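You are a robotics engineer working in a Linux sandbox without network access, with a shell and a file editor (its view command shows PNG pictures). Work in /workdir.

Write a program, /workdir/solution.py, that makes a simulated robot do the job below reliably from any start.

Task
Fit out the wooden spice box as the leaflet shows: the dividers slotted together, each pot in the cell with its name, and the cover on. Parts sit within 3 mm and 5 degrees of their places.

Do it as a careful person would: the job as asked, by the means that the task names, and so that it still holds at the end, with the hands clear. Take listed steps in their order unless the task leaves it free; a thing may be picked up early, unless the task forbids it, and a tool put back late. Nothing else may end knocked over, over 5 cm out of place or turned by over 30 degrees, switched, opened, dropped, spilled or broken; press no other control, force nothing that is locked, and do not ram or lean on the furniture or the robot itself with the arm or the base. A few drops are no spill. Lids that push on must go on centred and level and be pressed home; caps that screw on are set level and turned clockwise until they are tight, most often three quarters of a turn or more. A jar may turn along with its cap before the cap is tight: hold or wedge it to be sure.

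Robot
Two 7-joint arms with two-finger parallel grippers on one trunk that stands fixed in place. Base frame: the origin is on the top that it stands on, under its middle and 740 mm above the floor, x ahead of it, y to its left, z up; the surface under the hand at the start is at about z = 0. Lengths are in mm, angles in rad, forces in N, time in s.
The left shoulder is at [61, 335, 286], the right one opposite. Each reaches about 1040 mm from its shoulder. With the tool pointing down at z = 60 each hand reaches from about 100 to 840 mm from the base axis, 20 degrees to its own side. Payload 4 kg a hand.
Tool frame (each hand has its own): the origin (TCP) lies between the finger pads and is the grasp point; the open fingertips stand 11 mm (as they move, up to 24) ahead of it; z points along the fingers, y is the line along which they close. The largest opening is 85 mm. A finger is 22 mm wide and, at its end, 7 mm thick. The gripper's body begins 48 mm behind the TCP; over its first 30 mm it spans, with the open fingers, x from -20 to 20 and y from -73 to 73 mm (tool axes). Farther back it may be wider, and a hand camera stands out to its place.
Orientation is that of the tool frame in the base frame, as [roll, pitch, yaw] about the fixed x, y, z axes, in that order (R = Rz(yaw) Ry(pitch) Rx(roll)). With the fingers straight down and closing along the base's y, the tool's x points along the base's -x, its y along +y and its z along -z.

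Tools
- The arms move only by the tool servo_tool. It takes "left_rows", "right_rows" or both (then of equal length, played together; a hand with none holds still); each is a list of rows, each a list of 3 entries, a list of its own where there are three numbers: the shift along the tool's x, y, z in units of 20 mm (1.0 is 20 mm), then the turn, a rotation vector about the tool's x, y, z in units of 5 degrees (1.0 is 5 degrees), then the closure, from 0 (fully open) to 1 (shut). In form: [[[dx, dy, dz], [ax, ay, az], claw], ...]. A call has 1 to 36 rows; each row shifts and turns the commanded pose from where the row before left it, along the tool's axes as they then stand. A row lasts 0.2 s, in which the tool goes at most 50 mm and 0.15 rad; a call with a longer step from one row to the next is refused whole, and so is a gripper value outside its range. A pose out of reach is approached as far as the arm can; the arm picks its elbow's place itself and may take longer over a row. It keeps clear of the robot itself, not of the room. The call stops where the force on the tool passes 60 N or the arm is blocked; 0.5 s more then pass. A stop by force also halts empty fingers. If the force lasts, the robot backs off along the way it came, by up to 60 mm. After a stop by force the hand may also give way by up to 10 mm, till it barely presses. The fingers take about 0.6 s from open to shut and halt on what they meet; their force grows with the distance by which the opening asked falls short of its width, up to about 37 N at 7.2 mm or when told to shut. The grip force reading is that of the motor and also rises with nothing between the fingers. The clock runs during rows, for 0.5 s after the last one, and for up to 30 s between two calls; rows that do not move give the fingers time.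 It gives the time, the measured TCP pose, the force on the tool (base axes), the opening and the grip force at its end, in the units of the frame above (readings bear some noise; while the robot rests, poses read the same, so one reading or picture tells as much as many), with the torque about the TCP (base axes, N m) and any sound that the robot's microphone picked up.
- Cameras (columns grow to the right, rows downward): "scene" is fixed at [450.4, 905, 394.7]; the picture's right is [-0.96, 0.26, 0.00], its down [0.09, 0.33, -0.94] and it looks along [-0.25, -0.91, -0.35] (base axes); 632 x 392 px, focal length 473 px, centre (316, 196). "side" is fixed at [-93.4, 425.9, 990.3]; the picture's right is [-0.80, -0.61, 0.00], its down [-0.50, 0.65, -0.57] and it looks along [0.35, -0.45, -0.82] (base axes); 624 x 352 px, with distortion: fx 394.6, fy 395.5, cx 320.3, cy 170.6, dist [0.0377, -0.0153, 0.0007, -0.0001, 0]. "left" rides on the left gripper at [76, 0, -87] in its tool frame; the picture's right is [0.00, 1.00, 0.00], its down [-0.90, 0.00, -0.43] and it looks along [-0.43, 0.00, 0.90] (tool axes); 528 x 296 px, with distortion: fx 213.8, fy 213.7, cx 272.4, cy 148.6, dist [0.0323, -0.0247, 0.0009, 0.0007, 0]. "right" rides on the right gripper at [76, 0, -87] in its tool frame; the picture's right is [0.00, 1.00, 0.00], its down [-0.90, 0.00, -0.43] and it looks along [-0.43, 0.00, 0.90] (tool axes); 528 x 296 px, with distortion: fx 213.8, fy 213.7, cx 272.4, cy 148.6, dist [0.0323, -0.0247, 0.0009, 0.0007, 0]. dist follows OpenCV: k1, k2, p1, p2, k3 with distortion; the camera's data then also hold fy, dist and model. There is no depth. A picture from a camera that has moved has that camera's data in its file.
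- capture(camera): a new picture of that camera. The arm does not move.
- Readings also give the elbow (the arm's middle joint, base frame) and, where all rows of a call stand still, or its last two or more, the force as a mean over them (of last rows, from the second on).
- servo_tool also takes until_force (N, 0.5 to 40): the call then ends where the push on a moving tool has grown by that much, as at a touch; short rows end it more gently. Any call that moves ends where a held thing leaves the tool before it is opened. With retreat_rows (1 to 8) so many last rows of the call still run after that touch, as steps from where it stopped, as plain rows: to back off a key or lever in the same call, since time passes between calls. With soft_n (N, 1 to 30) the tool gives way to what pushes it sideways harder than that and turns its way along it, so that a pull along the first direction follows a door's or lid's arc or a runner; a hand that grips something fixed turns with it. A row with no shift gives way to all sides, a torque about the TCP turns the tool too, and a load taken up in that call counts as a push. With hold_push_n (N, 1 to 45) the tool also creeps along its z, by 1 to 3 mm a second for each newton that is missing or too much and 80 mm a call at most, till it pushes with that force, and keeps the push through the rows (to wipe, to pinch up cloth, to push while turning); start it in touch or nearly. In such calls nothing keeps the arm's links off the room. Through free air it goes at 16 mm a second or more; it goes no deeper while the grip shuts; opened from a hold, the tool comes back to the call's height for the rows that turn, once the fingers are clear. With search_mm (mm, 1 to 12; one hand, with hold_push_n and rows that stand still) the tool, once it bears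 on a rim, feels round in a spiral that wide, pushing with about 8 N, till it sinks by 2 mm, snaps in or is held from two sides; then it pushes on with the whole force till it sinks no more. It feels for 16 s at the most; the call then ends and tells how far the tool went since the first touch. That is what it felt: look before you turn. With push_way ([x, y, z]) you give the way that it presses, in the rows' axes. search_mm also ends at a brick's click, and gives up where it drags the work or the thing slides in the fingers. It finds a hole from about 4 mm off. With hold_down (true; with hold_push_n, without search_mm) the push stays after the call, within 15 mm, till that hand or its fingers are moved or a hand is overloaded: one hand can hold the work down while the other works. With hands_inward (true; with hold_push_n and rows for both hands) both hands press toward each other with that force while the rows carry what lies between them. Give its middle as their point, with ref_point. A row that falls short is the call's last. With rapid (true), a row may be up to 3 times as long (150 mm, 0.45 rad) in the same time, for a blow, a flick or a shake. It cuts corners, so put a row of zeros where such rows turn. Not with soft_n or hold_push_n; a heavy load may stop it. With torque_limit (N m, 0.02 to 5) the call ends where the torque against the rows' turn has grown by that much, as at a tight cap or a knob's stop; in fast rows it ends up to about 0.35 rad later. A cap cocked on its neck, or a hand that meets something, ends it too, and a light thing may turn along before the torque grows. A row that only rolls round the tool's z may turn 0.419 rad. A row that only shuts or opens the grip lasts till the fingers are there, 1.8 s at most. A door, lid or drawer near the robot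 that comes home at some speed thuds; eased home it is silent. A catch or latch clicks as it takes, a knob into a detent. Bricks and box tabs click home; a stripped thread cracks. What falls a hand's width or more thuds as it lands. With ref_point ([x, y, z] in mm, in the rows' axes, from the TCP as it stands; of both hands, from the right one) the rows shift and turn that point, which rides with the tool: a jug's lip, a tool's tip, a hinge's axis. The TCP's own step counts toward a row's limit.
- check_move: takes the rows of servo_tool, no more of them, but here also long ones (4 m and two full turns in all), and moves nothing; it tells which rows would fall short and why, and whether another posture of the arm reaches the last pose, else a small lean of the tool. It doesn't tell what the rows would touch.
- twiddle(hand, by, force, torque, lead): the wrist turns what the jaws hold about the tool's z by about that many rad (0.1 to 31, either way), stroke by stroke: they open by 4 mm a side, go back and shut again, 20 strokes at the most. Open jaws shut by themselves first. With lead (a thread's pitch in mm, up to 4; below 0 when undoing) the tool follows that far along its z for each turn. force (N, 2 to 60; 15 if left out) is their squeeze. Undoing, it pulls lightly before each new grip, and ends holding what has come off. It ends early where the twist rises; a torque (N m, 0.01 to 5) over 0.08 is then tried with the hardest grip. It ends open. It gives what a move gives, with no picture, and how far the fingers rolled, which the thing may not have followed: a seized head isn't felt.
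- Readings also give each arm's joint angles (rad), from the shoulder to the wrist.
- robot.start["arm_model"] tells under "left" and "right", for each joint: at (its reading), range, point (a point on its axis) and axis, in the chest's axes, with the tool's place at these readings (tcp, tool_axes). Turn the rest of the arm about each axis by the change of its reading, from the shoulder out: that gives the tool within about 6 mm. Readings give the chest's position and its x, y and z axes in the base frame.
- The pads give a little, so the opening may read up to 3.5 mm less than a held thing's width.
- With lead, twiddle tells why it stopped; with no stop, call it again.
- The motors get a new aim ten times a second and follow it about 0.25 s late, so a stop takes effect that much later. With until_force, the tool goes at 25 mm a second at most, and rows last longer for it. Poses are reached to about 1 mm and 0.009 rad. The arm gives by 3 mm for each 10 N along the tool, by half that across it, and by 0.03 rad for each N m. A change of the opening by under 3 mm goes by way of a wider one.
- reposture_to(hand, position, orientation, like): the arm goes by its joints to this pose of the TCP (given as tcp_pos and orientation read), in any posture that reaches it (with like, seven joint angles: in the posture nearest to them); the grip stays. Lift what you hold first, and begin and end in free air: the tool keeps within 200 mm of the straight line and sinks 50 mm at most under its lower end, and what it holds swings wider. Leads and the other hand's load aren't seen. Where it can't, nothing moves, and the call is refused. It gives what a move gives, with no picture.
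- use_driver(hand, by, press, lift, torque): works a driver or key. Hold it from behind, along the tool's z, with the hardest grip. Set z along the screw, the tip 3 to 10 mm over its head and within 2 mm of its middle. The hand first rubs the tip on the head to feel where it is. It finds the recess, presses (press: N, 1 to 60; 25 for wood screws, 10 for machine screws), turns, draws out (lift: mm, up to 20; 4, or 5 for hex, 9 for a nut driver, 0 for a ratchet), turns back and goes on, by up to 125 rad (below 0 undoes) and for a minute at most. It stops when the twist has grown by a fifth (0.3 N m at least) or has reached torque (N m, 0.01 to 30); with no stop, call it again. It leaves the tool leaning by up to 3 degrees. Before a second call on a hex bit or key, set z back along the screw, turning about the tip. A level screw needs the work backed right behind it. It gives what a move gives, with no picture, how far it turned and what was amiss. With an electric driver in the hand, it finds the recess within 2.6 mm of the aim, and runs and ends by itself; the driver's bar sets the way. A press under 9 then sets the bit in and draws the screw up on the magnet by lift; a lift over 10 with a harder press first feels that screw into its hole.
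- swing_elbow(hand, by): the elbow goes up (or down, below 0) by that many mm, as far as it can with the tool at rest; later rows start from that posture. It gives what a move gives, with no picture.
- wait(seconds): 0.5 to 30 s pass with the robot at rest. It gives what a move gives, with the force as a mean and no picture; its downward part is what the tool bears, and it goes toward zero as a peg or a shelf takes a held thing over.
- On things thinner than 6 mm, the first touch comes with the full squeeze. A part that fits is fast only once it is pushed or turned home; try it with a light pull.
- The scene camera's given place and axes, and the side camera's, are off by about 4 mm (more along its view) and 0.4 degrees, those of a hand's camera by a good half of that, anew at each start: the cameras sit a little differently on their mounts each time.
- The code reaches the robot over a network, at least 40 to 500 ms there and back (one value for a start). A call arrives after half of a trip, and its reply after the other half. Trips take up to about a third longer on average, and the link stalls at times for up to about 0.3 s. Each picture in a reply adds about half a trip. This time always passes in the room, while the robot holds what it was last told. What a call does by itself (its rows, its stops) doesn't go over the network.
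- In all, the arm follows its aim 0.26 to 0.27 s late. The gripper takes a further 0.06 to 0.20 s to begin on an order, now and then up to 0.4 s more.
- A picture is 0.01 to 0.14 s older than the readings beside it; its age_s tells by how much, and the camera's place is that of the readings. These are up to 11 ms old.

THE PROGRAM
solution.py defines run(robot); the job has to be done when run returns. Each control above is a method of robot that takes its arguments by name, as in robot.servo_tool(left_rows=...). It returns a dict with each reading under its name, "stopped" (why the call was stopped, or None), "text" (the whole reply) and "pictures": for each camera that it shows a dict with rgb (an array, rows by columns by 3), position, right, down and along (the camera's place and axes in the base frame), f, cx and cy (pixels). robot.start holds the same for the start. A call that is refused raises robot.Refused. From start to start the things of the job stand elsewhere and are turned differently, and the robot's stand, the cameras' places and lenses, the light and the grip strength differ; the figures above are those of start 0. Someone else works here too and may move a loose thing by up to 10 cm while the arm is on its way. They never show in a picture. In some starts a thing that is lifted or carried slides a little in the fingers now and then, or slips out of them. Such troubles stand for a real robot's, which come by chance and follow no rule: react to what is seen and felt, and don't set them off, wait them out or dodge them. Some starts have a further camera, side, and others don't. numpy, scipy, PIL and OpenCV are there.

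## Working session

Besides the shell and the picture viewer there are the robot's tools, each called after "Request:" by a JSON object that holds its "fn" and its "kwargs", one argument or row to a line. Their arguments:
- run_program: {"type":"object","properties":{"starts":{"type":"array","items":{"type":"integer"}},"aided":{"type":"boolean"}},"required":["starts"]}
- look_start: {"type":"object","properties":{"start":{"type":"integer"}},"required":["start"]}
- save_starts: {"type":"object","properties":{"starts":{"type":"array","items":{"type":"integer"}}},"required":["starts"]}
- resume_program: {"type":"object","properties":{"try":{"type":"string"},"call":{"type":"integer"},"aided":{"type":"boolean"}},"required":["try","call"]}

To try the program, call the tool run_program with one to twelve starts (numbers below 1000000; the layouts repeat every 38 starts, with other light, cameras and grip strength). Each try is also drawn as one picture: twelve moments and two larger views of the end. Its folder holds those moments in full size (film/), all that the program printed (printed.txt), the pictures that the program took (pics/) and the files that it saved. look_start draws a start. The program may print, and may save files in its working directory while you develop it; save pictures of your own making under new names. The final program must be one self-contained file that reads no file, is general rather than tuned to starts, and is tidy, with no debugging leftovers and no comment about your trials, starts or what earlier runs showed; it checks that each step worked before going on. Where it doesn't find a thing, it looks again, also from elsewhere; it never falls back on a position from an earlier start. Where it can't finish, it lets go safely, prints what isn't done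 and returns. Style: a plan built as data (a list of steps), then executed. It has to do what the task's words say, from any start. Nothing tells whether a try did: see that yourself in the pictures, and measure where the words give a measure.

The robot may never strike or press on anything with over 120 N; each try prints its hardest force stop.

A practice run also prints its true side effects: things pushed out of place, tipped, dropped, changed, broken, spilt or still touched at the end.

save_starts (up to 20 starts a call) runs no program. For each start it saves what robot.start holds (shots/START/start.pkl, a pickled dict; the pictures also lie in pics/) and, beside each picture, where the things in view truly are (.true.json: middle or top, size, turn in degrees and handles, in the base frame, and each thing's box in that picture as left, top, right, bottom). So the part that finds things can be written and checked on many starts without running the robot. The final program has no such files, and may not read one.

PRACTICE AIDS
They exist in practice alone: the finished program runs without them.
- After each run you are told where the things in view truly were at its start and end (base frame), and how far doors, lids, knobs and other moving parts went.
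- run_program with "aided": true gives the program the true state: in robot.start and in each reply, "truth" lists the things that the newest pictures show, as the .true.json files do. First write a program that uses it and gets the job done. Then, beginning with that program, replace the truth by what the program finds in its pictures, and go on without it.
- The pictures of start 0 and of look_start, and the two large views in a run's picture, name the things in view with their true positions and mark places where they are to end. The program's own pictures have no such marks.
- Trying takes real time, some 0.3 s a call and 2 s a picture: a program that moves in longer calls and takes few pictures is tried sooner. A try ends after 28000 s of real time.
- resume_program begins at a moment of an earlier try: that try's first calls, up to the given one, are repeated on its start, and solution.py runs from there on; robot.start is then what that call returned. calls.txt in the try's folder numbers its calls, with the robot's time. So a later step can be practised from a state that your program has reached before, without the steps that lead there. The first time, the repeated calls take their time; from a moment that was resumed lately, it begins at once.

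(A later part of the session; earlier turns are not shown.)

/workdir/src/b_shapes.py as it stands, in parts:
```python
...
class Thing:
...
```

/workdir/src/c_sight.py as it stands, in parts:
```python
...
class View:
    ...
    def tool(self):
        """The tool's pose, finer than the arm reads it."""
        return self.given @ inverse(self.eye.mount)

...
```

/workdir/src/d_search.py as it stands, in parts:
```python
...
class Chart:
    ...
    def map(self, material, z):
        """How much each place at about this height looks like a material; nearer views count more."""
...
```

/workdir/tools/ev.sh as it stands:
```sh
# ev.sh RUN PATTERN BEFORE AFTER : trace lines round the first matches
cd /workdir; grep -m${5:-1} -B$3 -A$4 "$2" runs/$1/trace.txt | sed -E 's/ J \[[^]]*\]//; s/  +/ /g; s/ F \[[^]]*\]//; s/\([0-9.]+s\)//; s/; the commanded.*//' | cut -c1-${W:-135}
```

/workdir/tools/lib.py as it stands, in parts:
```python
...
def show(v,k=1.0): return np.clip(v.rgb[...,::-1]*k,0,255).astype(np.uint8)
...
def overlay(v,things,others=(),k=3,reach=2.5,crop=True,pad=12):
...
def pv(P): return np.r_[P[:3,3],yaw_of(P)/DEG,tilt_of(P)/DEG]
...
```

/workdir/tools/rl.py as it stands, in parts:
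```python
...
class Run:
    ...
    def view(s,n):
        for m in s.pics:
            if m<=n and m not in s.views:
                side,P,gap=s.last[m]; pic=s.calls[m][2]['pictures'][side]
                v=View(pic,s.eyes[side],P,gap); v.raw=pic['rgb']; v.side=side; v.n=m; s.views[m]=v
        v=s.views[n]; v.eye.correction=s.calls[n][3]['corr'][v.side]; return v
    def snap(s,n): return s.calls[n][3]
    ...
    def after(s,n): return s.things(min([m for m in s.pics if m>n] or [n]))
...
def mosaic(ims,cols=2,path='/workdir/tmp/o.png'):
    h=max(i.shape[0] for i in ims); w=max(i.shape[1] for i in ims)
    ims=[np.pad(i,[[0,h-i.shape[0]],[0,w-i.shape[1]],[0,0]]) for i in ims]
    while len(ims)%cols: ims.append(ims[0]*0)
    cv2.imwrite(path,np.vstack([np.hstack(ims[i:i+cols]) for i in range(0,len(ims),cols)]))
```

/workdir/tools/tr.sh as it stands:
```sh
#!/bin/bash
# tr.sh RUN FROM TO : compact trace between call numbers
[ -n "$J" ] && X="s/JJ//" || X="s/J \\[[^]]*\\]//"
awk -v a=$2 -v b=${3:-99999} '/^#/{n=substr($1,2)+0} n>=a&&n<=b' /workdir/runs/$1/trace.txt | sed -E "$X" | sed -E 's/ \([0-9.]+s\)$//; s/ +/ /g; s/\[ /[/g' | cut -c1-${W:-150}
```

Request:
{"fn": "run_program", "kwargs": {
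  "starts": [42,44,46,50,51,57,65,68,71,75,54,61]
}}

```text
start 42: the program ran to its end; ended at 928 s after 446 calls; force stops 0; side effects: none; picture: runs/021_start42/film.png
truly, at the start (base frame, mm): wooden spice box middle [442.0, -300.0, 19.0], turned 141.0 degrees; long divider middle [187.0, 117.0, 25.0], turned -45.0 degrees; short divider middle [153.0, 83.0, 25.0], turned -45.0 degrees; short divider middle [221.0, 151.0, 25.0], turned -45.0 degrees; turmeric pot middle [794.0, -560.0, 24.0], turned -6.0 degrees; chilli pot middle [600.0, -489.0, 25.0], turned 129.0 degrees; cardamom pot middle [627.0, -246.0, 25.0], turned -135.0 degrees; salt pot middle [877.0, -493.0, 24.0], turned -50.0 degrees; mustard pot middle [537.0, -480.0, 24.0], turned -3.0 degrees; cumin pot middle [573.0, -186.0, 24.0], turned 15.0 degrees; glazed cover middle [302.0, -130.0, 40.0], turned 42.0 degrees; spice box leaflet middle [627.0, -19.0, 133.0], turned -44.0 degrees; divider board middle [272.0, 32.0, 11.0], turned -45.0 degrees
truly, at the end (base frame, mm): wooden spice box middle [442.0, -300.0, 19.0], turned 141.0 degrees; long divider middle [442.0, -300.0, 21.0], turned 141.0 degrees; short divider middle [417.0, -280.0, 21.0], turned -129.0 degrees; short divider middle [467.0, -319.0, 21.0], turned -129.0 degrees; turmeric pot middle [470.0, -365.0, 32.0], turned 142.0 degrees; chilli pot middle [423.0, -326.0, 32.0], turned 141.0 degrees; cardamom pot middle [370.0, -285.0, 32.0], turned 141.0 degrees; salt pot middle [513.0, -316.0, 32.0], turned 143.0 degrees; mustard pot middle [463.0, -275.0, 32.0], turned 141.0 degrees; cumin pot middle [412.0, -236.0, 32.0], turned 142.0 degrees; glazed cover middle [442.0, -301.0, 61.0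], turned 141.0 degrees
Done: install the long divider
Done: install the left divider
Done: install the right divider
the turmeric is not between the fingers
the turmeric is not between the fingers
Done: install the turmeric
Done: install the chilli
the fingers met something at the cardamom
Done: install the cardamom
Done: install the salt
Done: install the mustard
Done: install the cumin
Done: look over the turmeric
Done: look over the chilli
Done: look over the cardamom
Done: look over the salt
Done: look over the mustard
Done: look over the cumin
Done: install the cover
clock 927 calls 446 cpu 206

start 44: the program ran to its end; ended at 814 s after 414 calls; force stops 0; side effects: none; picture: runs/021_start44/film.png
truly, at the start (base frame, mm): wooden spice box middle [331.0, -131.0, 19.0], turned -86.0 degrees; long divider middle [415.0, 350.0, 25.0], turned -90.0 degrees; short divider middle [367.0, 350.0, 25.0], turned -90.0 degrees; short divider middle [463.0, 350.0, 25.0], turned -90.0 degrees; turmeric pot middle [303.0, -301.0, 24.0], turned 147.0 degrees; chilli pot middle [369.0, -545.0, 30.0], turned -57.0 degrees; cardamom pot middle [484.0, -219.0, 25.0], turned -5.0 degrees; salt pot middle [268.0, -436.0, 24.0], turned -118.0 degrees; mustard pot middle [480.0, -551.0, 29.0], turned -102.0 degrees; cumin pot middle [472.0, -117.0, 24.0], turned 126.0 degrees; glazed cover middle [244.0, 145.0, 36.0], turned -27.0 degrees; spice box leaflet middle [646.0, -73.0, 133.0], turned -89.0 degrees; jar board middle [415.0, -400.0, 6.0], turned -90.0 degrees; divider board middle [415.0, 230.0, 11.0], turned -90.0 degrees
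truly, at the end (base frame, mm): wooden spice box middle [331.0, -131.0, 19.0], turned -86.0 degrees; long divider middle [331.0, -131.0, 21.0], turned 94.0 degrees; short divider middle [334.0, -163.0, 21.0], turned 4.0 degrees; short divider middle [328.0, -99.0, 21.0], turned -175.0 degrees; turmeric pot middle [357.0, -64.0, 32.0], turned -86.0 degrees; chilli pot middle [361.0, -128.0, 32.0], turned -86.0 degrees; cardamom pot middle [367.0, -192.0, 32.0], turned -86.0 degrees; salt pot middle [294.0, -69.0, 32.0], turned -85.0 degrees; mustard pot middle [299.0, -134.0, 32.0], turned -85.0 degrees; cumin pot middle [305.0, -197.0, 32.0], turned -86.0 degrees; glazed cover middle [331.0, -130.0, 61.0], turned -86.0 degrees; jar board middle [415.0, -400.0, 6.0], turned -90.0 degrees
Done: install the long divider
Done: install the left divider
Done: install the right divider
no hand can move the turmeric
no hand can move the turmeric
no hand can move the turmeric
Done: install the turmeric
Done: install the chilli
Done: install the cardamom
Done: install the salt
the mustard is not between the fingers
the mustard is not between the fingers
Done: install the mustard
Done: install the cumin
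Done: look over the turmeric
Done: look over the chilli
Done: look over the cardamom
Done: look over the salt
Done: look over the mustard
Done: look over the cumin
Done: install the cover
clock 814 calls 414 cpu 220

start 46: the program ran to its end; ended at 765 s after 367 calls; force stops 0; side effects: none; picture: runs/021_start46/film.png
truly, at the start (base frame, mm): wooden spice box middle [399.0, -279.0, 19.0], turned -45.0 degrees; long divider middle [122.0, 114.0, 25.0], turned -47.0 degrees; short divider middle [87.0, 81.0, 25.0], turned -47.0 degrees; short divider middle [157.0, 147.0, 25.0], turned -47.0 degrees; turmeric pot middle [524.0, -244.0, 24.0], turned 127.0 degrees; chilli pot middle [706.0, -488.0, 36.0], turned -144.0 degrees; cardamom pot middle [722.0, -295.0, 24.0], turned 62.0 degrees; salt pot middle [448.0, -463.0, 24.0], turned -60.0 degrees; mustard pot middle [696.0, -632.0, 24.0], turned -155.0 degrees; cumin pot middle [678.0, -385.0, 36.0], turned -25.0 degrees; glazed cover middle [251.0, -76.0, 42.0], turned 147.0 degrees; spice box leaflet middle [546.0, 1.0, 133.0], turned -43.0 degrees; divider board middle [204.0, 27.0, 11.0], turned -47.0 degrees; jar board middle [664.0, -455.0, 6.0], turned -41.0 degrees
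truly, at the end (base frame, mm): wooden spice box middle [377.0, -327.0, 19.0], turned -48.0 degrees; long divider middle [377.0, -327.0, 21.0], turned -48.0 degrees; short divider middle [356.0, -303.0, 21.0], turned -138.0 degrees; short divider middle [399.0, -351.0, 21.0], turned 42.0 degrees; turmeric pot middle [359.0, -258.0, 32.0], turned -47.0 degrees; chilli pot middle [401.0, -308.0, 32.0], turned -48.0 degrees; cardamom pot middle [445.0, -353.0, 32.0], turned -47.0 degrees; salt pot middle [311.0, -300.0, 32.0], turned -48.0 degrees; mustard pot middle [353.0, -347.0, 32.0], turned -48.0 degrees; cumin pot middle [396.0, -396.0, 32.0], turned -49.0 degrees; glazed cover middle [378.0, -327.0, 61.0], turned 132.0 degrees
the box has moved
Done: install the long divider
Done: install the left divider
the right divider is not between the fingers
the right divider is not between the fingers
Done: install the right divider
Done: install the turmeric
Done: install the chilli
Done: install the cardamom
Done: install the salt
Done: install the mustard
Done: install the cumin
Done: look over the turmeric
Done: look over the chilli
Done: look over the cardamom
Done: look over the salt
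Done: look over the mustard
Done: look over the cumin
the cover is not between the fingers
Done: install the cover
clock 765 calls 367 cpu 152

start 50: the program ran to its end; ended at 791 s after 357 calls; force stops 0; side effects: none; picture: runs/021_start50/film.png
truly, at the start (base frame, mm): wooden spice box middle [328.0, -131.0, 19.0], turned 75.0 degrees; long divider middle [415.0, 350.0, 25.0], turned -90.0 degrees; short divider middle [367.0, 350.0, 25.0], turned -90.0 degrees; short divider middle [463.0, 350.0, 25.0], turned -90.0 degrees; turmeric pot middle [294.0, -341.0, 24.0], turned -110.0 degrees; chilli pot middle [501.0, -560.0, 24.0], turned 112.0 degrees; cardamom pot middle [476.0, -97.0, 24.0], turned -29.0 degrees; salt pot middle [521.0, -356.0, 30.0], turned 118.0 degrees; mustard pot middle [556.0, -469.0, 25.0], turned -93.0 degrees; cumin pot middle [365.0, -578.0, 24.0], turned -58.0 degrees; glazed cover middle [315.0, 124.0, 40.0], turned -173.0 degrees; spice box leaflet middle [636.0, -41.0, 133.0], turned -89.0 degrees; jar board middle [415.0, -400.0, 6.0], turned -90.0 degrees; divider board middle [415.0, 230.0, 11.0], turned -90.0 degrees
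truly, at the end (base frame, mm): wooden spice box middle [328.0, -131.0, 19.0], turned 75.0 degrees; long divider middle [328.0, -131.0, 21.0], turned 75.0 degrees; short divider middle [337.0, -100.0, 21.0], turned -14.0 degrees; short divider middle [320.0, -161.0, 21.0], turned 165.0 degrees; turmeric pot middle [282.0, -183.0, 32.0], turned 75.0 degrees; chilli pot middle [297.0, -122.0, 32.0], turned 76.0 degrees; cardamom pot middle [314.0, -61.0, 32.0], turned 75.0 degrees; salt pot middle [343.0, -201.0, 32.0], turned 75.0 degrees; mustard pot middle [359.0, -139.0, 32.0], turned 75.0 degrees; cumin pot middle [376.0, -76.0, 32.0], turned 75.0 degrees; glazed cover middle [329.0, -130.0, 61.0], turned 75.0 degrees; jar board middle [415.0, -400.0, 6.0], turned -90.0 degrees
Done: install the long divider
Done: install the left divider
Done: install the right divider
Done: install the turmeric
Done: install the chilli
Done: install the cardamom
Done: install the salt
Done: install the mustard
the cumin is not between the fingers
Done: install the cumin
Done: look over the turmeric
Done: look over the chilli
Done: look over the cardamom
Done: look over the salt
Done: look over the mustard
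Done: look over the cumin
Done: install the cover
clock 791 calls 357 cpu 151

start 51: the program ran to its end; ended at 878 s after 399 calls; force stops 0; side effects: none; picture: runs/021_start51/film.png
truly, at the start (base frame, mm): wooden spice box middle [185.0, -80.0, 19.0], turned -90.0 degrees; long divider middle [271.0, 395.0, 25.0], turned -89.0 degrees; short divider middle [223.0, 394.0, 25.0], turned -89.0 degrees; short divider middle [319.0, 396.0, 25.0], turned -89.0 degrees; turmeric pot middle [208.0, -241.0, 36.0], turned -126.0 degrees; chilli pot middle [404.0, -313.0, 24.0], turned 0.0 degrees; cardamom pot middle [340.0, -141.0, 24.0], turned -43.0 degrees; salt pot middle [196.0, -526.0, 25.0], turned 1.0 degrees; mustard pot middle [378.0, -437.0, 24.0], turned 46.0 degrees; cumin pot middle [120.0, -419.0, 24.0], turned 96.0 degrees; glazed cover middle [100.0, 153.0, 36.0], turned -173.0 degrees; spice box leaflet middle [492.0, -25.0, 133.0], turned -88.0 degrees; jar board middle [265.0, -350.0, 6.0], turned -90.0 degrees; divider board middle [274.0, 275.0, 11.0], turned -89.0 degrees
truly, at the end (base frame, mm): wooden spice box middle [185.0, -80.0, 19.0], turned -90.0 degrees; long divider middle [185.0, -80.0, 21.0], turned 90.0 degrees; short divider middle [186.0, -112.0, 21.0], turned 0.0 degrees; short divider middle [185.0, -48.0, 21.0], turned 180.0 degrees; turmeric pot middle [217.0, -16.0, 32.0], turned -90.0 degrees; chilli pot middle [217.0, -80.0, 32.0], turned -91.0 degrees; cardamom pot middle [218.0, -144.0, 32.0], turned -90.0 degrees; salt pot middle [153.0, -16.0, 32.0], turned -89.0 degrees; mustard pot middle [153.0, -79.0, 32.0], turned -90.0 degrees; cumin pot middle [153.0, -144.0, 32.0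], turned -90.0 degrees; glazed cover middle [185.0, -81.0, 61.0], turned -90.0 degrees
Done: install the long divider
Done: install the left divider
Done: install the right divider
Done: install the turmeric
Done: install the chilli
Done: install the cardamom
the salt is not between the fingers
Done: install the salt
Done: install the mustard
Done: install the cumin
Done: look over the turmeric
Done: look over the chilli
Done: look over the cardamom
Done: look over the salt
Done: look over the mustard
Done: look over the cumin
Done: install the cover
clock 878 calls 399 cpu 152

start 57: the program ran to its end; ended at 817 s after 436 calls; force stops 0; side effects: none; picture: runs/021_start57/film.png
truly, at the start (base frame, mm): wooden spice box middle [185.0, 20.0, 19.0], turned -90.0 degrees; long divider middle [273.0, 488.0, 25.0], turned -93.0 degrees; short divider middle [225.0, 491.0, 25.0], turned -93.0 degrees; short divider middle [320.0, 485.0, 25.0], turned -93.0 degrees; turmeric pot middle [269.0, -404.0, 28.0], turned -5.0 degrees; chilli pot middle [250.0, -298.0, 36.0], turned 1.0 degrees; cardamom pot middle [189.0, -420.0, 24.0], turned -105.0 degrees; salt pot middle [331.0, -56.0, 24.0], turned 0.0 degrees; mustard pot middle [223.0, -134.0, 36.0], turned -98.0 degrees; cumin pot middle [112.0, -235.0, 24.0], turned -132.0 degrees; glazed cover middle [411.0, 446.0, 36.0], turned -94.0 degrees; spice box leaflet middle [487.0, 59.0, 133.0], turned -89.0 degrees; jar board middle [265.0, -250.0, 6.0], turned -90.0 degrees; divider board middle [266.0, 368.0, 11.0], turned -93.0 degrees
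truly, at the end (base frame, mm): wooden spice box middle [185.0, 20.0, 19.0], turned -90.0 degrees; long divider middle [186.0, 20.0, 21.0], turned 90.0 degrees; short divider middle [186.0, 52.0, 21.0], turned 180.0 degrees; short divider middle [186.0, -12.0, 21.0], turned 0.0 degrees; turmeric pot middle [217.0, 83.0, 32.0], turned -89.0 degrees; chilli pot middle [216.0, 18.0, 32.0], turned -89.0 degrees; cardamom pot middle [218.0, -43.0, 32.0], turned -91.0 degrees; salt pot middle [153.0, 83.0, 32.0], turned -90.0 degrees; mustard pot middle [154.0, 20.0, 32.0], turned -90.0 degrees; cumin pot middle [154.0, -43.0, 32.0], turned -87.0 degrees; glazed cover middle [185.0, 19.0, 61.0], turned -90.0 degrees
Done: install the long divider
Done: install the left divider
Done: install the right divider
Done: install the turmeric
Done: install the chilli
Done: install the cardamom
Done: install the salt
Done: install the mustard
Done: install the cumin
Done: look over the turmeric
Done: look over the chilli
Done: look over the cardamom
Done: look over the salt
Done: look over the mustard
Done: look over the cumin
Done: install the cover
clock 817 calls 436 cpu 187

start 65: the program ran to its end; ended at 797 s after 378 calls; force stops 0; side effects: none; picture: runs/021_start65/film.png
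truly, at the start (base frame, mm): wooden spice box middle [231.0, -140.0, 19.0], turned -87.0 degrees; long divider middle [323.0, 352.0, 25.0], turned -92.0 degrees; short divider middle [275.0, 354.0, 25.0], turned -92.0 degrees; short divider middle [371.0, 350.0, 25.0], turned -92.0 degrees; turmeric pot middle [444.0, -352.0, 24.0], turned 13.0 degrees; chilli pot middle [179.0, -454.0, 25.0], turned 88.0 degrees; cardamom pot middle [257.0, -563.0, 24.0], turned -129.0 degrees; salt pot middle [361.0, -388.0, 36.0], turned 93.0 degrees; mustard pot middle [348.0, -309.0, 36.0], turned 56.0 degrees; cumin pot middle [183.0, -342.0, 24.0], turned -93.0 degrees; glazed cover middle [214.0, 119.0, 39.0], turned -90.0 degrees; spice box leaflet middle [536.0, -82.0, 133.0], turned -93.0 degrees; jar board middle [315.0, -400.0, 6.0], turned -90.0 degrees; divider board middle [318.0, 232.0, 11.0], turned -92.0 degrees
truly, at the end (base frame, mm): wooden spice box middle [231.0, -139.0, 19.0], turned -87.0 degrees; long divider middle [230.0, -139.0, 21.0], turned 93.0 degrees; short divider middle [229.0, -107.0, 21.0], turned 3.0 degrees; short divider middle [232.0, -171.0, 21.0], turned 3.0 degrees; turmeric pot middle [259.0, -74.0, 32.0], turned -86.0 degrees; chilli pot middle [262.0, -139.0, 32.0], turned -87.0 degrees; cardamom pot middle [266.0, -203.0, 32.0], turned -88.0 degrees; salt pot middle [195.0, -77.0, 32.0], turned -88.0 degrees; mustard pot middle [198.0, -141.0, 32.0], turned -88.0 degrees; cumin pot middle [202.0, -206.0, 32.0], turned -87.0 degrees; glazed cover middle [231.0, -139.0, 61.0], turned -87.0 degrees; jar board middle [315.0, -400.0, 6.0], turned -90.0 degrees
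Done: install the long divider
Done: install the left divider
Done: install the right divider
Done: install the turmeric
Done: install the chilli
Done: install the cardamom
Done: install the salt
Done: install the mustard
Done: install the cumin
Done: look over the turmeric
Done: look over the chilli
Done: look over the cardamom
Done: look over the salt
Done: look over the mustard
Done: look over the cumin
the box is not in sight
Done: install the cover
clock 797 calls 378 cpu 132

start 68: the program ran to its end; ended at 555 s after 303 calls; force stops 0; side effects: none; picture: runs/021_start68/film.png
truly, at the start (base frame, mm): wooden spice box middle [491.0, -221.0, 19.0], turned 140.0 degrees; long divider middle [117.0, 117.0, 25.0], turned -45.0 degrees; short divider middle [83.0, 83.0, 25.0], turned -45.0 degrees; short divider middle [151.0, 151.0, 25.0], turned -45.0 degrees; turmeric pot middle [754.0, -443.0, 36.0], turned -26.0 degrees; chilli pot middle [712.0, -569.0, 30.0], turned -145.0 degrees; cardamom pot middle [552.0, -500.0, 24.0], turned -60.0 degrees; salt pot middle [423.0, -331.0, 24.0], turned -157.0 degrees; mustard pot middle [647.0, -487.0, 36.0], turned -45.0 degrees; cumin pot middle [313.0, -233.0, 24.0], turned -37.0 degrees; glazed cover middle [207.0, -100.0, 41.0], turned 57.0 degrees; spice box leaflet middle [580.0, -34.0, 133.0], turned -45.0 degrees; jar board middle [644.0, -426.0, 6.0], turned -44.0 degrees
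truly, at the end (base frame, mm): wooden spice box middle [490.0, -221.0, 19.0], turned 140.0 degrees; long divider middle [490.0, -221.0, 21.0], turned -40.0 degrees; short divider middle [466.0, -200.0, 21.0], turned -130.0 degrees; short divider middle [515.0, -242.0, 21.0], turned 50.0 degrees; turmeric pot middle [518.0, -287.0, 32.0], turned 140.0 degrees; chilli pot middle [470.0, -246.0, 32.0], turned 140.0 degrees; cardamom pot middle [421.0, -204.0, 32.0], turned 140.0 degrees; salt pot middle [561.0, -238.0, 32.0], turned 140.0 degrees; mustard pot middle [512.0, -197.0, 32.0], turned 140.0 degrees; cumin pot middle [461.0, -156.0, 32.0], turned 140.0 degrees; glazed cover middle [491.0, -221.0, 61.0], turned 140.0 degrees
Done: install the long divider
Done: install the left divider
Done: install the right divider
the turmeric has moved
Done: install the turmeric
Done: install the chilli
Done: install the cardamom
Done: install the salt
Done: install the mustard
Done: install the cumin
Done: look over the turmeric
Done: look over the chilli
Done: look over the cardamom
Done: look over the salt
Done: look over the mustard
Done: look over the cumin
Done: install the cover
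clock 555 calls 303 cpu 106

start 71: the program ran to its end; ended at 638 s after 314 calls; force stops 0; side effects: none; picture: runs/021_start71/film.png
truly, at the start (base frame, mm): wooden spice box middle [394.0, -287.0, 19.0], turned -58.0 degrees; long divider middle [123.0, 121.0, 25.0], turned -43.0 degrees; short divider middle [91.0, 86.0, 25.0], turned -43.0 degrees; short divider middle [156.0, 156.0, 25.0], turned -43.0 degrees; turmeric pot middle [695.0, -541.0, 36.0], turned 128.0 degrees; chilli pot middle [517.0, -487.0, 24.0], turned -139.0 degrees; cardamom pot middle [579.0, -274.0, 30.0], turned 28.0 degrees; salt pot middle [587.0, -557.0, 24.0], turned 100.0 degrees; mustard pot middle [831.0, -451.0, 24.0], turned -3.0 degrees; cumin pot middle [718.0, -380.0, 36.0], turned 157.0 degrees; glazed cover middle [265.0, -52.0, 42.0], turned 140.0 degrees; spice box leaflet middle [565.0, -17.0, 133.0], turned -47.0 degrees; jar board middle [653.0, -417.0, 6.0], turned -41.0 degrees; divider board middle [211.0, 39.0, 11.0], turned -43.0 degrees
truly, at the end (base frame, mm): wooden spice box middle [395.0, -286.0, 19.0], turned -58.0 degrees; long divider middle [395.0, -286.0, 21.0], turned 122.0 degrees; short divider middle [411.0, -313.0, 21.0], turned -148.0 degrees; short divider middle [379.0, -258.0, 21.0], turned 32.0 degrees; turmeric pot middle [388.0, -214.0, 32.0], turned -58.0 degrees; chilli pot middle [421.0, -268.0, 32.0], turned -58.0 degrees; cardamom pot middle [457.0, -323.0, 32.0], turned -59.0 degrees; salt pot middle [333.0, -249.0, 32.0], turned -58.0 degrees; mustard pot middle [369.0, -303.0, 32.0], turned -58.0 degrees; cumin pot middle [401.0, -356.0, 32.0], turned -58.0 degrees; glazed cover middle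 [396.0, -286.0, 61.0], turned 122.0 degrees
Done: install the long divider
Done: install the left divider
Done: install the right divider
the turmeric has moved
Done: install the turmeric
Done: install the chilli
Done: install the cardamom
Done: install the salt
Done: install the mustard
Done: install the cumin
Done: look over the turmeric
Done: look over the chilli
Done: look over the cardamom
Done: look over the salt
Done: look over the mustard
Done: look over the cumin
Done: install the cover
clock 638 calls 314 cpu 101

start 75: the program ran to its end; ended at 549 s after 312 calls; force stops 0; side effects: none; picture: runs/021_start75/film.png
truly, at the start (base frame, mm): wooden spice box middle [433.0, -274.0, 19.0], turned 133.0 degrees; long divider middle [116.0, 119.0, 25.0], turned -43.0 degrees; short divider middle [83.0, 84.0, 25.0], turned -43.0 degrees; short divider middle [149.0, 154.0, 25.0], turned -43.0 degrees; turmeric pot middle [680.0, -286.0, 28.0], turned 141.0 degrees; chilli pot middle [795.0, -376.0, 24.0], turned -97.0 degrees; cardamom pot middle [696.0, -537.0, 36.0], turned 12.0 degrees; salt pot middle [624.0, -488.0, 36.0], turned 125.0 degrees; mustard pot middle [601.0, -325.0, 36.0], turned 31.0 degrees; cumin pot middle [497.0, -438.0, 24.0], turned 35.0 degrees; glazed cover middle [262.0, -61.0, 42.0], turned 138.0 degrees; spice box leaflet middle [582.0, -15.0, 133.0], turned -45.0 degrees; jar board middle [647.0, -414.0, 6.0], turned -45.0 degrees
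truly, at the end (base frame, mm): wooden spice box middle [434.0, -274.0, 19.0], turned 133.0 degrees; long divider middle [433.0, -274.0, 21.0], turned 133.0 degrees; short divider middle [411.0, -251.0, 21.0], turned -136.0 degrees; short divider middle [455.0, -298.0, 21.0], turned 44.0 degrees; turmeric pot middle [455.0, -343.0, 32.0], turned 133.0 degrees; chilli pot middle [410.0, -294.0, 32.0], turned 133.0 degrees; cardamom pot middle [367.0, -249.0, 32.0], turned 134.0 degrees; salt pot middle [500.0, -298.0, 32.0], turned 134.0 degrees; mustard pot middle [456.0, -253.0, 32.0], turned 133.0 degrees; cumin pot middle [413.0, -206.0, 32.0], turned 134.0 degrees; glazed cover middle [434.0, -275.0, 61.0], turned 133.0 degrees
Done: install the long divider
Done: install the left divider
Done: install the right divider
Done: install the turmeric
Done: install the chilli
Done: install the cardamom
Done: install the salt
Done: install the mustard
Done: install the cumin
Done: look over the turmeric
Done: look over the chilli
Done: look over the cardamom
Done: look over the salt
Done: look over the mustard
Done: look over the cumin
Done: install the cover
clock 549 calls 312 cpu 106

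start 54: the program ran to its end; ended at 584 s after 326 calls; force stops 0; side effects: none; picture: runs/021_start54/film.png
truly, at the start (base frame, mm): wooden spice box middle [335.0, -130.0, 19.0], turned -90.0 degrees; long divider middle [417.0, 344.0, 25.0], turned -91.0 degrees; short divider middle [369.0, 344.0, 25.0], turned -91.0 degrees; short divider middle [465.0, 343.0, 25.0], turned -91.0 degrees; turmeric pot middle [392.0, -440.0, 36.0], turned 118.0 degrees; chilli pot middle [307.0, -520.0, 30.0], turned -10.0 degrees; cardamom pot middle [251.0, -300.0, 24.0], turned 99.0 degrees; salt pot middle [433.0, -569.0, 24.0], turned -70.0 degrees; mustard pot middle [479.0, -237.0, 24.0], turned -130.0 degrees; cumin pot middle [332.0, -311.0, 36.0], turned -13.0 degrees; glazed cover middle [245.0, 140.0, 36.0], turned -128.0 degrees; jar board middle [415.0, -400.0, 6.0], turned -90.0 degrees; spice box leaflet middle [637.0, -7.0, 133.0], turned -92.0 degrees; divider board middle [415.0, 224.0, 11.0], turned -91.0 degrees
truly, at the end (base frame, mm): wooden spice box middle [335.0, -130.0, 19.0], turned -90.0 degrees; long divider middle [335.0, -130.0, 21.0], turned 90.0 degrees; short divider middle [335.0, -98.0, 21.0], turned -180.0 degrees; short divider middle [335.0, -161.0, 21.0], turned 0.0 degrees; turmeric pot middle [366.0, -65.0, 32.0], turned -90.0 degrees; chilli pot middle [367.0, -131.0, 32.0], turned -89.0 degrees; cardamom pot middle [367.0, -193.0, 32.0], turned -91.0 degrees; salt pot middle [302.0, -66.0, 32.0], turned -90.0 degrees; mustard pot middle [303.0, -131.0, 32.0], turned -90.0 degrees; cumin pot middle [302.0, -194.0, 32.0], turned -90.0 degrees; glazed cover middle [335.0, -130.0, 61.0], turned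 -90.0 degrees; jar board middle [415.0, -400.0, 6.0], turned -90.0 degrees
Done: install the long divider
Done: install the left divider
the right divider is not between the fingers
Done: install the right divider
Done: install the turmeric
Done: install the chilli
Done: install the cardamom
Done: install the salt
Done: install the mustard
Done: install the cumin
Done: look over the turmeric
Done: look over the chilli
Done: look over the cardamom
Done: look over the salt
Done: look over the mustard
Done: look over the cumin
Done: install the cover
clock 584 calls 326 cpu 109

start 61: the program ran to its end; ended at 706 s after 379 calls; force stops 0; side effects: none; picture: runs/021_start61/film.png
truly, at the start (base frame, mm): wooden spice box middle [268.0, -141.0, 19.0], turned -33.0 degrees; long divider middle [409.0, 351.0, 25.0], turned -92.0 degrees; short divider middle [362.0, 353.0, 25.0], turned -92.0 degrees; short divider middle [457.0, 350.0, 25.0], turned -92.0 degrees; turmeric pot middle [466.0, -114.0, 24.0], turned 126.0 degrees; chilli pot middle [304.0, -533.0, 24.0], turned 168.0 degrees; cardamom pot middle [552.0, -514.0, 24.0], turned 146.0 degrees; salt pot middle [304.0, -443.0, 29.0], turned 78.0 degrees; mustard pot middle [400.0, -563.0, 24.0], turned -77.0 degrees; cumin pot middle [296.0, -361.0, 24.0], turned -98.0 degrees; glazed cover middle [253.0, 156.0, 37.0], turned 149.0 degrees; spice box leaflet middle [633.0, -27.0, 133.0], turned -85.0 degrees; jar board middle [415.0, -400.0, 6.0], turned -90.0 degrees; divider board middle [406.0, 231.0, 11.0], turned -92.0 degrees
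truly, at the end (base frame, mm): wooden spice box middle [268.0, -141.0, 19.0], turned -33.0 degrees; long divider middle [268.0, -141.0, 21.0], turned 147.0 degrees; short divider middle [294.0, -159.0, 21.0], turned 57.0 degrees; short divider middle [240.0, -124.0, 21.0], turned -124.0 degrees; turmeric pot middle [231.0, -79.0, 32.0], turned -33.0 degrees; chilli pot middle [284.0, -115.0, 32.0], turned -34.0 degrees; cardamom pot middle [339.0, -151.0, 32.0], turned -33.0 degrees; salt pot middle [195.0, -133.0, 32.0], turned -33.0 degrees; mustard pot middle [250.0, -168.0, 32.0], turned -33.0 degrees; cumin pot middle [304.0, -204.0, 32.0], turned -33.0 degrees; glazed cover middle [268.0, -141.0, 61.0], turned 147.0 degrees; jar board middle [415.0, -400.0, 6.0], turned -90.0 degrees
Done: install the long divider
Done: install the left divider
Done: install the right divider
Done: install the turmeric
Done: install the chilli
Done: install the cardamom
Done: install the salt
Done: install the mustard
Done: install the cumin
Done: look over the turmeric
Done: look over the chilli
Done: look over the cardamom
Done: look over the salt
Done: look over the mustard
Done: look over the cumin
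Done: install the cover
clock 706 calls 379 cpu 109
```

```bash
cd /workdir; ls runs/021_start42 runs/021_start42/film; head -c 600 runs/021_start42/printed.txt; W=170 bash tools/ev.sh 021_start42 "not between" 9 3 2;  W=170 bash tools/ev.sh 021_start42 "met something" 14 22
```

```text
runs/021_start42:
calls.txt
film
film.png
pics
printed.txt
rec.pkl
solution.py
trace.txt

runs/021_start42/film:
00_0s.png
01_30s.png
02_86s.png
03_116s.png
04_150s.png
05_196s.png
06_276s.png
07_368s.png
08_465s.png
09_582s.png
10_808s.png
11_928s.png
Done: install the long divider
Done: install the left divider
Done: install the right divider
the turmeric is not between the fingers
the turmeric is not between the fingers
Done: install the turmeric
Done: install the chilli
the fingers met something at the cardamom
Done: install the cardamom
Done: install the salt
Done: install the mustard
Done: install the cumin
Done: look over the turmeric
Done: look over the chilli
Done: look over the cardamom
Done: look over the salt
Done: look over the mustard
Done: look over the cumin
Done: install the cover
clock 927 calls 446 cpu 206
#135 271s install>pick_up>slide r[5] [ 779.5 -555.2 77.4] gap 58.2 
#136 271s PIC right try_step>install>pick_up
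 refine turmeric 0.85 [ 792.6 -560.6 -0. -5.6 0. ] 
#137 274s install>pick_up>feel r[8] [ 788.9 -559.8 52.1] gap 58.2 
#138 274s PIC right try_step>install>pick_up
 refine turmeric 0.83 [ 792.5 -560.5 -0. -6.6 0. ] 
#139 276s pick_up>take>set_opening r[1] [ 789. -559.7 52.6] gap 50.0 
#140 278s install>pick_up>step r[5] [ 790.1 -559.7 83.1] gap 50.0 
#141 280s go>travel>go r[27] [ 726.1 -523. 139. ] gap 0.2 STOP stopped in row 9 (right hand): the held thing left the tool
>>> the turmeric is not between the fingers
#142 282s carry_out>recover>step r[1] [ 726.9 -522. 138.9] gap 58.3 
#143 284s carry_out>recover>step r[7] [ 726.9 -522. 138.9] gap 58.3 
#144 287s go>travel>go r[14] [ 722.6 -478.8 152.1] gap 58.3 
--
#169 368s install>pick_up>slide r[5] [ 381.7 -470. 62.2] gap 58.3 
#170 368s PIC right try_step>install>pick_up
 refine turmeric 0.79 [ 355.1 -512.8 25.1 150.1 89.2] 
#171 371s install>pick_up>feel r[8] [ 375.7 -479.5 37.4] gap 58.3 
#172 371s PIC right try_step>install>pick_up
 refine turmeric 0.81 [ 355.9 -514.9 24.7 152.2 90. ] 
#173 374s pick_up>take>set_opening r[1] [ 375.7 -479.5 37.5] gap 50.0 
#174 376s install>pick_up>step r[5] [ 375.4 -478.9 66.7] gap 50.0 
#175 378s go>travel>go r[18] [ 400.1 -538.5 123.5] gap 0.1 STOP stopped in row 7 (right hand): the held thing left the tool
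>>> the turmeric is not between the fingers
#176 379s carry_out>recover>step r[1] [ 400.7 -535.8 123.4] gap 58.2 
#177 381s carry_out>recover>step r[7] [ 400.9 -535.9 125.5] gap 58.2 
#178 383s go>travel>go r[5] [ 426.9 -517.9 153.3] gap 58.2 
 locate box [ 441.6 -300.4 -0. 141.1 0. ] 
 refine chilli 0.88 [ 422.8 -326.4 8.5 141.4 0. ] 
 sits chilli True [-1.7 0. 0. -0. -0. 0.3] 
>>> Done: install the chilli
 plan cardamom right tool [ 615.3 -236.1 37. ] lean 30 
#294 621s go>travel>go r[15] [ 579.4 -202. 124.9] gap 57.6 
#295 621s PIC right install>pick_up>hover
 refine cardamom 0.98 [ 642.7 -262.4 24.9 -134.5 90. ] 
 locate cardamom [ 642.7 -262.4 24.9 -134.5 90. ] 
 plan cardamom right tool [ 614.9 -235. 37.3] lean 30 
#296 625s install>pick_up>slide r[5] [ 603.8 -224.7 60.1] gap 57.6 
#297 625s PIC right try_step>install>pick_up
 refine cardamom 0.87 [ 644. -263.6 24.5 135.5 90. ] 
#298 628s install>pick_up>feel r[10] [ 617.3 -235.7 39.1] gap 57.6 STOP stopped in row 10 (right hand): the force on the tool changed by as much as was asked
>>> the fingers met something at the cardamom
#299 629s carry_out>recover>step r[1] [ 617.2 -235.5 39.1] gap 57.6 
#300 631s carry_out>recover>step r[7] [ 617.4 -235.5 98.6] gap 57.6 
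 plan cardamom right tool [ 611.9 -231.7 34.7] lean 45 
#301 638s go>travel>go r[25] [ 561. -182.1 105.4] gap 57.6 
#302 643s go>travel>go r[0] [ 560.7 -182.5 105.8] gap 57.6 
#303 643s PIC right install>pick_up>hover
 refine cardamom 0.24 [ 644. -263.6 24.5 135.5 90. ] 
 locate cardamom [ 659.6 -250.4 25.7 -140.3 90. ] 
 plan cardamom right tool [ 633.8 -221.2 38.2] lean 30 
#304 652s go>travel>go r[26] [ 595.3 -186.3 124.4] gap 57.6 
#305 654s go>travel>go r[0] [ 595.2 -186.2 124.5] gap 57.6 
#306 654s PIC right install>pick_up>hover
 refine cardamom 0.96 [ 661.3 -250.9 24.7 -139.2 90. ] 
 locate cardamom [ 661.3 -250.9 24.7 -139.2 90. ] 
#307 656s install>pick_up>slide r[5] [ 622.5 -216.1 61.9] gap 57.6 
#308 656s PIC right try_step>install>pick_up
 refine cardamom 0.92 [ 660.6 -250. 25.2 -139.2 89.3] 
#309 659s install>pick_up>feel r[8] [ 634.9 -221.8 37.9] gap 57.6 
#310 659s PIC right try_step>install>pick_up
 refine cardamom 0.80 [ 661.5 -250.2 25.2 -138.8 90.3] 
#311 662s pick_up>take>set_opening r[1] [ 634.8 -221.7 37.9] gap 50.2 
#312 664s install>pick_up>step r[5] [ 636.1 -221.3 67.8] gap 50.2 
```

View /workdir/runs/021_start42/film.png

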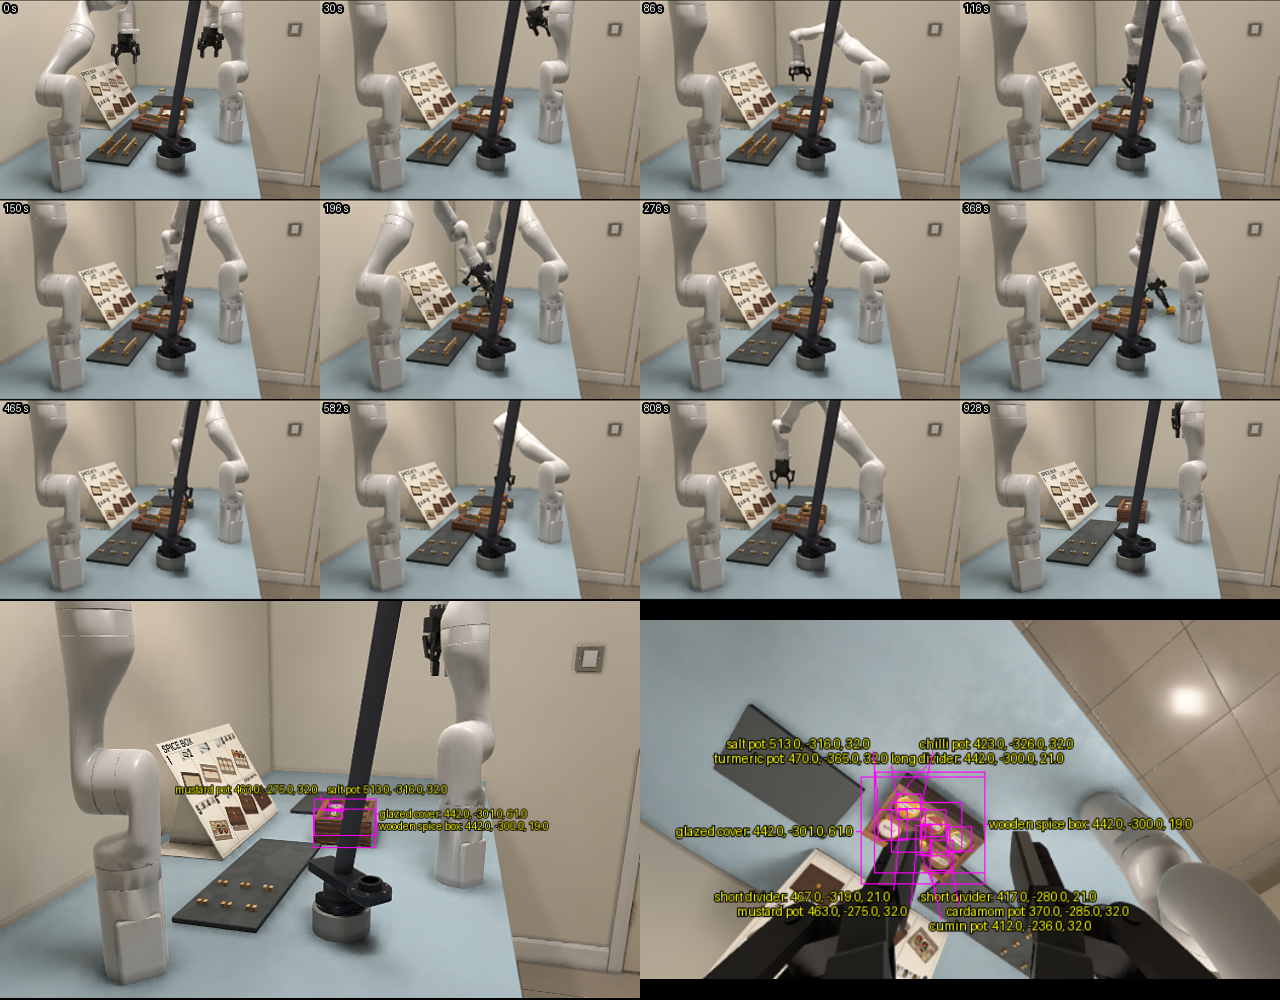

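```bash
cd /workdir/tools; cat > pv.py <<'E'
# pv.py RUN NAME N... : pictures with the thing's fitted edges (as estimated after that picture)
from rl import *
import sys
r=Run(sys.argv[1]); name=sys.argv[2]; ims=[]
for n in map(int,sys.argv[3:]):
    v=r.view(n); T=r.after(n)
    if name=='-': im=show(v,1.1)
    else:
        if r.snap(n)['held']==name: T=dict(T); T[name]=Thing(T[name].kind,v.tool@(r.snap(min([m for m in r.pics if m>n]))['grip']))
        im=overlay(v,[T[name]],[t for k,t in T.items() if k!=name],k=2,pad=int(os.environ.get('PAD',40)))
    im=im.copy(); cv2.putText(im,str(n),(4,16),0,.6,(0,255,255),2); ims.append(im)
mosaic(ims,int(os.environ.get('C',3)))
E
python3 pv.py 021_start42 - 295 297 303 306
```

```text
(no output)
```

View /workdir/tmp/o.png

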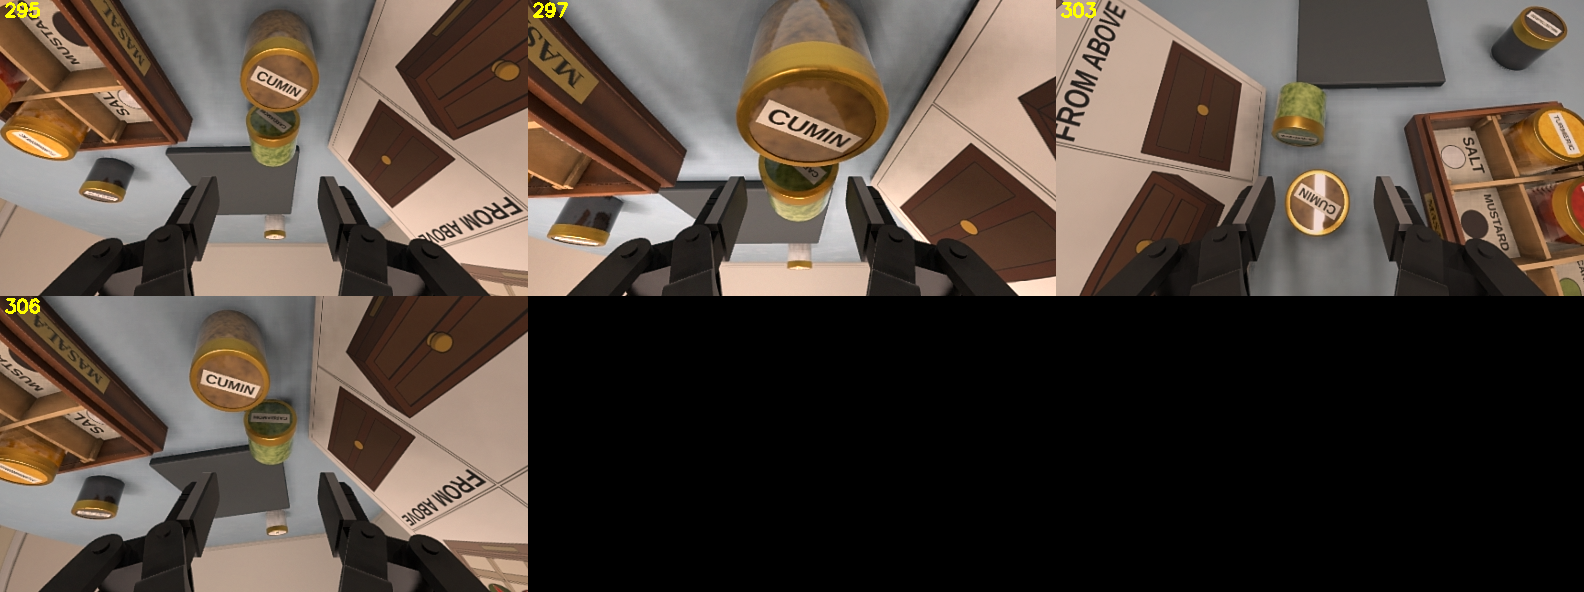

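```bash
cd /workdir; J=1 W=200 bash tools/tr.sh 021_start42 294 300 | grep '^#'; cd tools; C=2 PAD=25 python3 pv.py 021_start42 cardamom 295 297 308 310; cd ..;  W=170 bash tools/ev.sh 021_start44 "no hand" 3 26; grep -A14 "survey" runs/021_start44/trace.txt | grep "^   " | tail -12
```

```text
#294 621s go>travel>go r[15] [579.4 -202. 124.9] F [0.3 0.2 -0.1] gap 57.6 J [0.8 0.7 0.4 1.7 0.4 0.6 1.6] 
#295 621s PIC right install>pick_up>hover
#296 625s install>pick_up>slide r[5] [603.8 -224.7 60.1] F [-0.7 -0.6 0.1] gap 57.6 J [0.7 0.8 0.4 1.7 0.4 0.5 1.6] 
#297 625s PIC right try_step>install>pick_up
#298 628s install>pick_up>feel r[10] [617.3 -235.7 39.1] F [0.2 -0.4 0.7] gap 57.6 J [0.7 1. 0.6 2.2 0.2 -0.8 1.4] STOP stopped in row 10 (right hand): the force on the tool changed by as much as was 
#299 629s carry_out>recover>step r[1] [617.2 -235.5 39.1] F [-0.3 0.1 1.2] gap 57.6 J [0.7 0.9 0.6 2.2 0.2 -0.8 1.4] 
#300 631s carry_out>recover>step r[7] [617.4 -235.5 98.6] F [0.5 -1. 0. ] gap 57.6 J [0.7 0.8 0.7 2.2 0.3 -0.6 1.4] 
 locate box [ 330.5 -131.1 0. -85.5 0. ] 
 sits right divider True [-0. 0. -0. 0. 0.3 0. ] 
>>> Done: install the right divider
 ! plan Trouble no hand can move the turmeric
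>>> no hand can move the turmeric
#138 265s carry_out>recover>step l[1] [ 342.2 -178.3 103.2] gap 14.8 
#139 267s carry_out>recover>step l[7] [ 342.4 -177.8 126.3] gap 14.8 
 ! plan Trouble no hand can move the turmeric
>>> no hand can move the turmeric
#140 275s carry_out>recover>step l[1] [ 342.3 -177.8 126.1] gap 14.8 
#141 277s carry_out>recover>step l[7] [ 342.3 -177.8 126.1] gap 14.8 
 ! plan Trouble no hand can move the turmeric
>>> no hand can move the turmeric
#142 284s carry_out>recover>step l[1] [ 342.3 -177.8 126.1] gap 14.8 
#143 287s carry_out>recover>step l[7] [ 342.3 -177.8 126.1] gap 14.8 
#144 290s go>travel>go l[15] [ 336.4 -273.9 151.8] gap 14.8 
#145 290s PIC left seek>search>look_at
#146 296s go>travel>go l[25] [ 267.6 -330.2 155.1] gap 14.8 
#147 296s PIC left seek>search>look_at
#148 299s go>travel>go l[10] [ 260.5 -286.7 152.1] gap 14.8 
#149 299s PIC left seek>search>look_at
 search turmeric at [ 302.3 -301.6] True [ 303. -302.1 0. 147.5 0. ] 
 plan turmeric left tool [ 303. -302.1 54.2] lean 0 
#150 328s go>travel>go l[7] [ 303. -301.8 152.7] gap 58.3 
#151 328s PIC left install>pick_up>hover
 refine turmeric 0.89 [ 303.2 -301.8 -0. 147. 0. ] 
 locate turmeric [ 303.2 -301.8 -0. 147. 0. ] 
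#152 330s install>pick_up>slide l[5] [ 303.1 -301.7 83.4] gap 58.3 
#153 330s PIC left try_step>install>pick_up
 refine turmeric 0.87 [ 303.3 -301.8 0. 147.5 0. ] 
        cover [250. 132.   7. 155.   0.]
        box [ 330.3 -131.3   -0.   -85.4    0. ]
        long divider [418.  344.   24.8  90.    0. ]
        left divider [466.  348.   24.8  96.    0. ]
        right divider [370.  348.   24.8  96.    0. ]
        turmeric [ 302.3 -301.6   47.5    0.   180. ]
        chilli [ 366.7 -538.1    8.6  -56.1   18.9]
        cardamom [ 480.8 -242.7   24.5  -95.5   90. ]
        salt [ 267.4 -437.     0.  -117.     0. ]
        mustard [ 478.9 -545.6    6.3 -100.9   15.7]
        cumin [ 471.5 -118.1   -0.   126.5    0. ] (24.2s)
    plan long divider left tool [418.  362.   45.2] lean 0 (0.1s)
```

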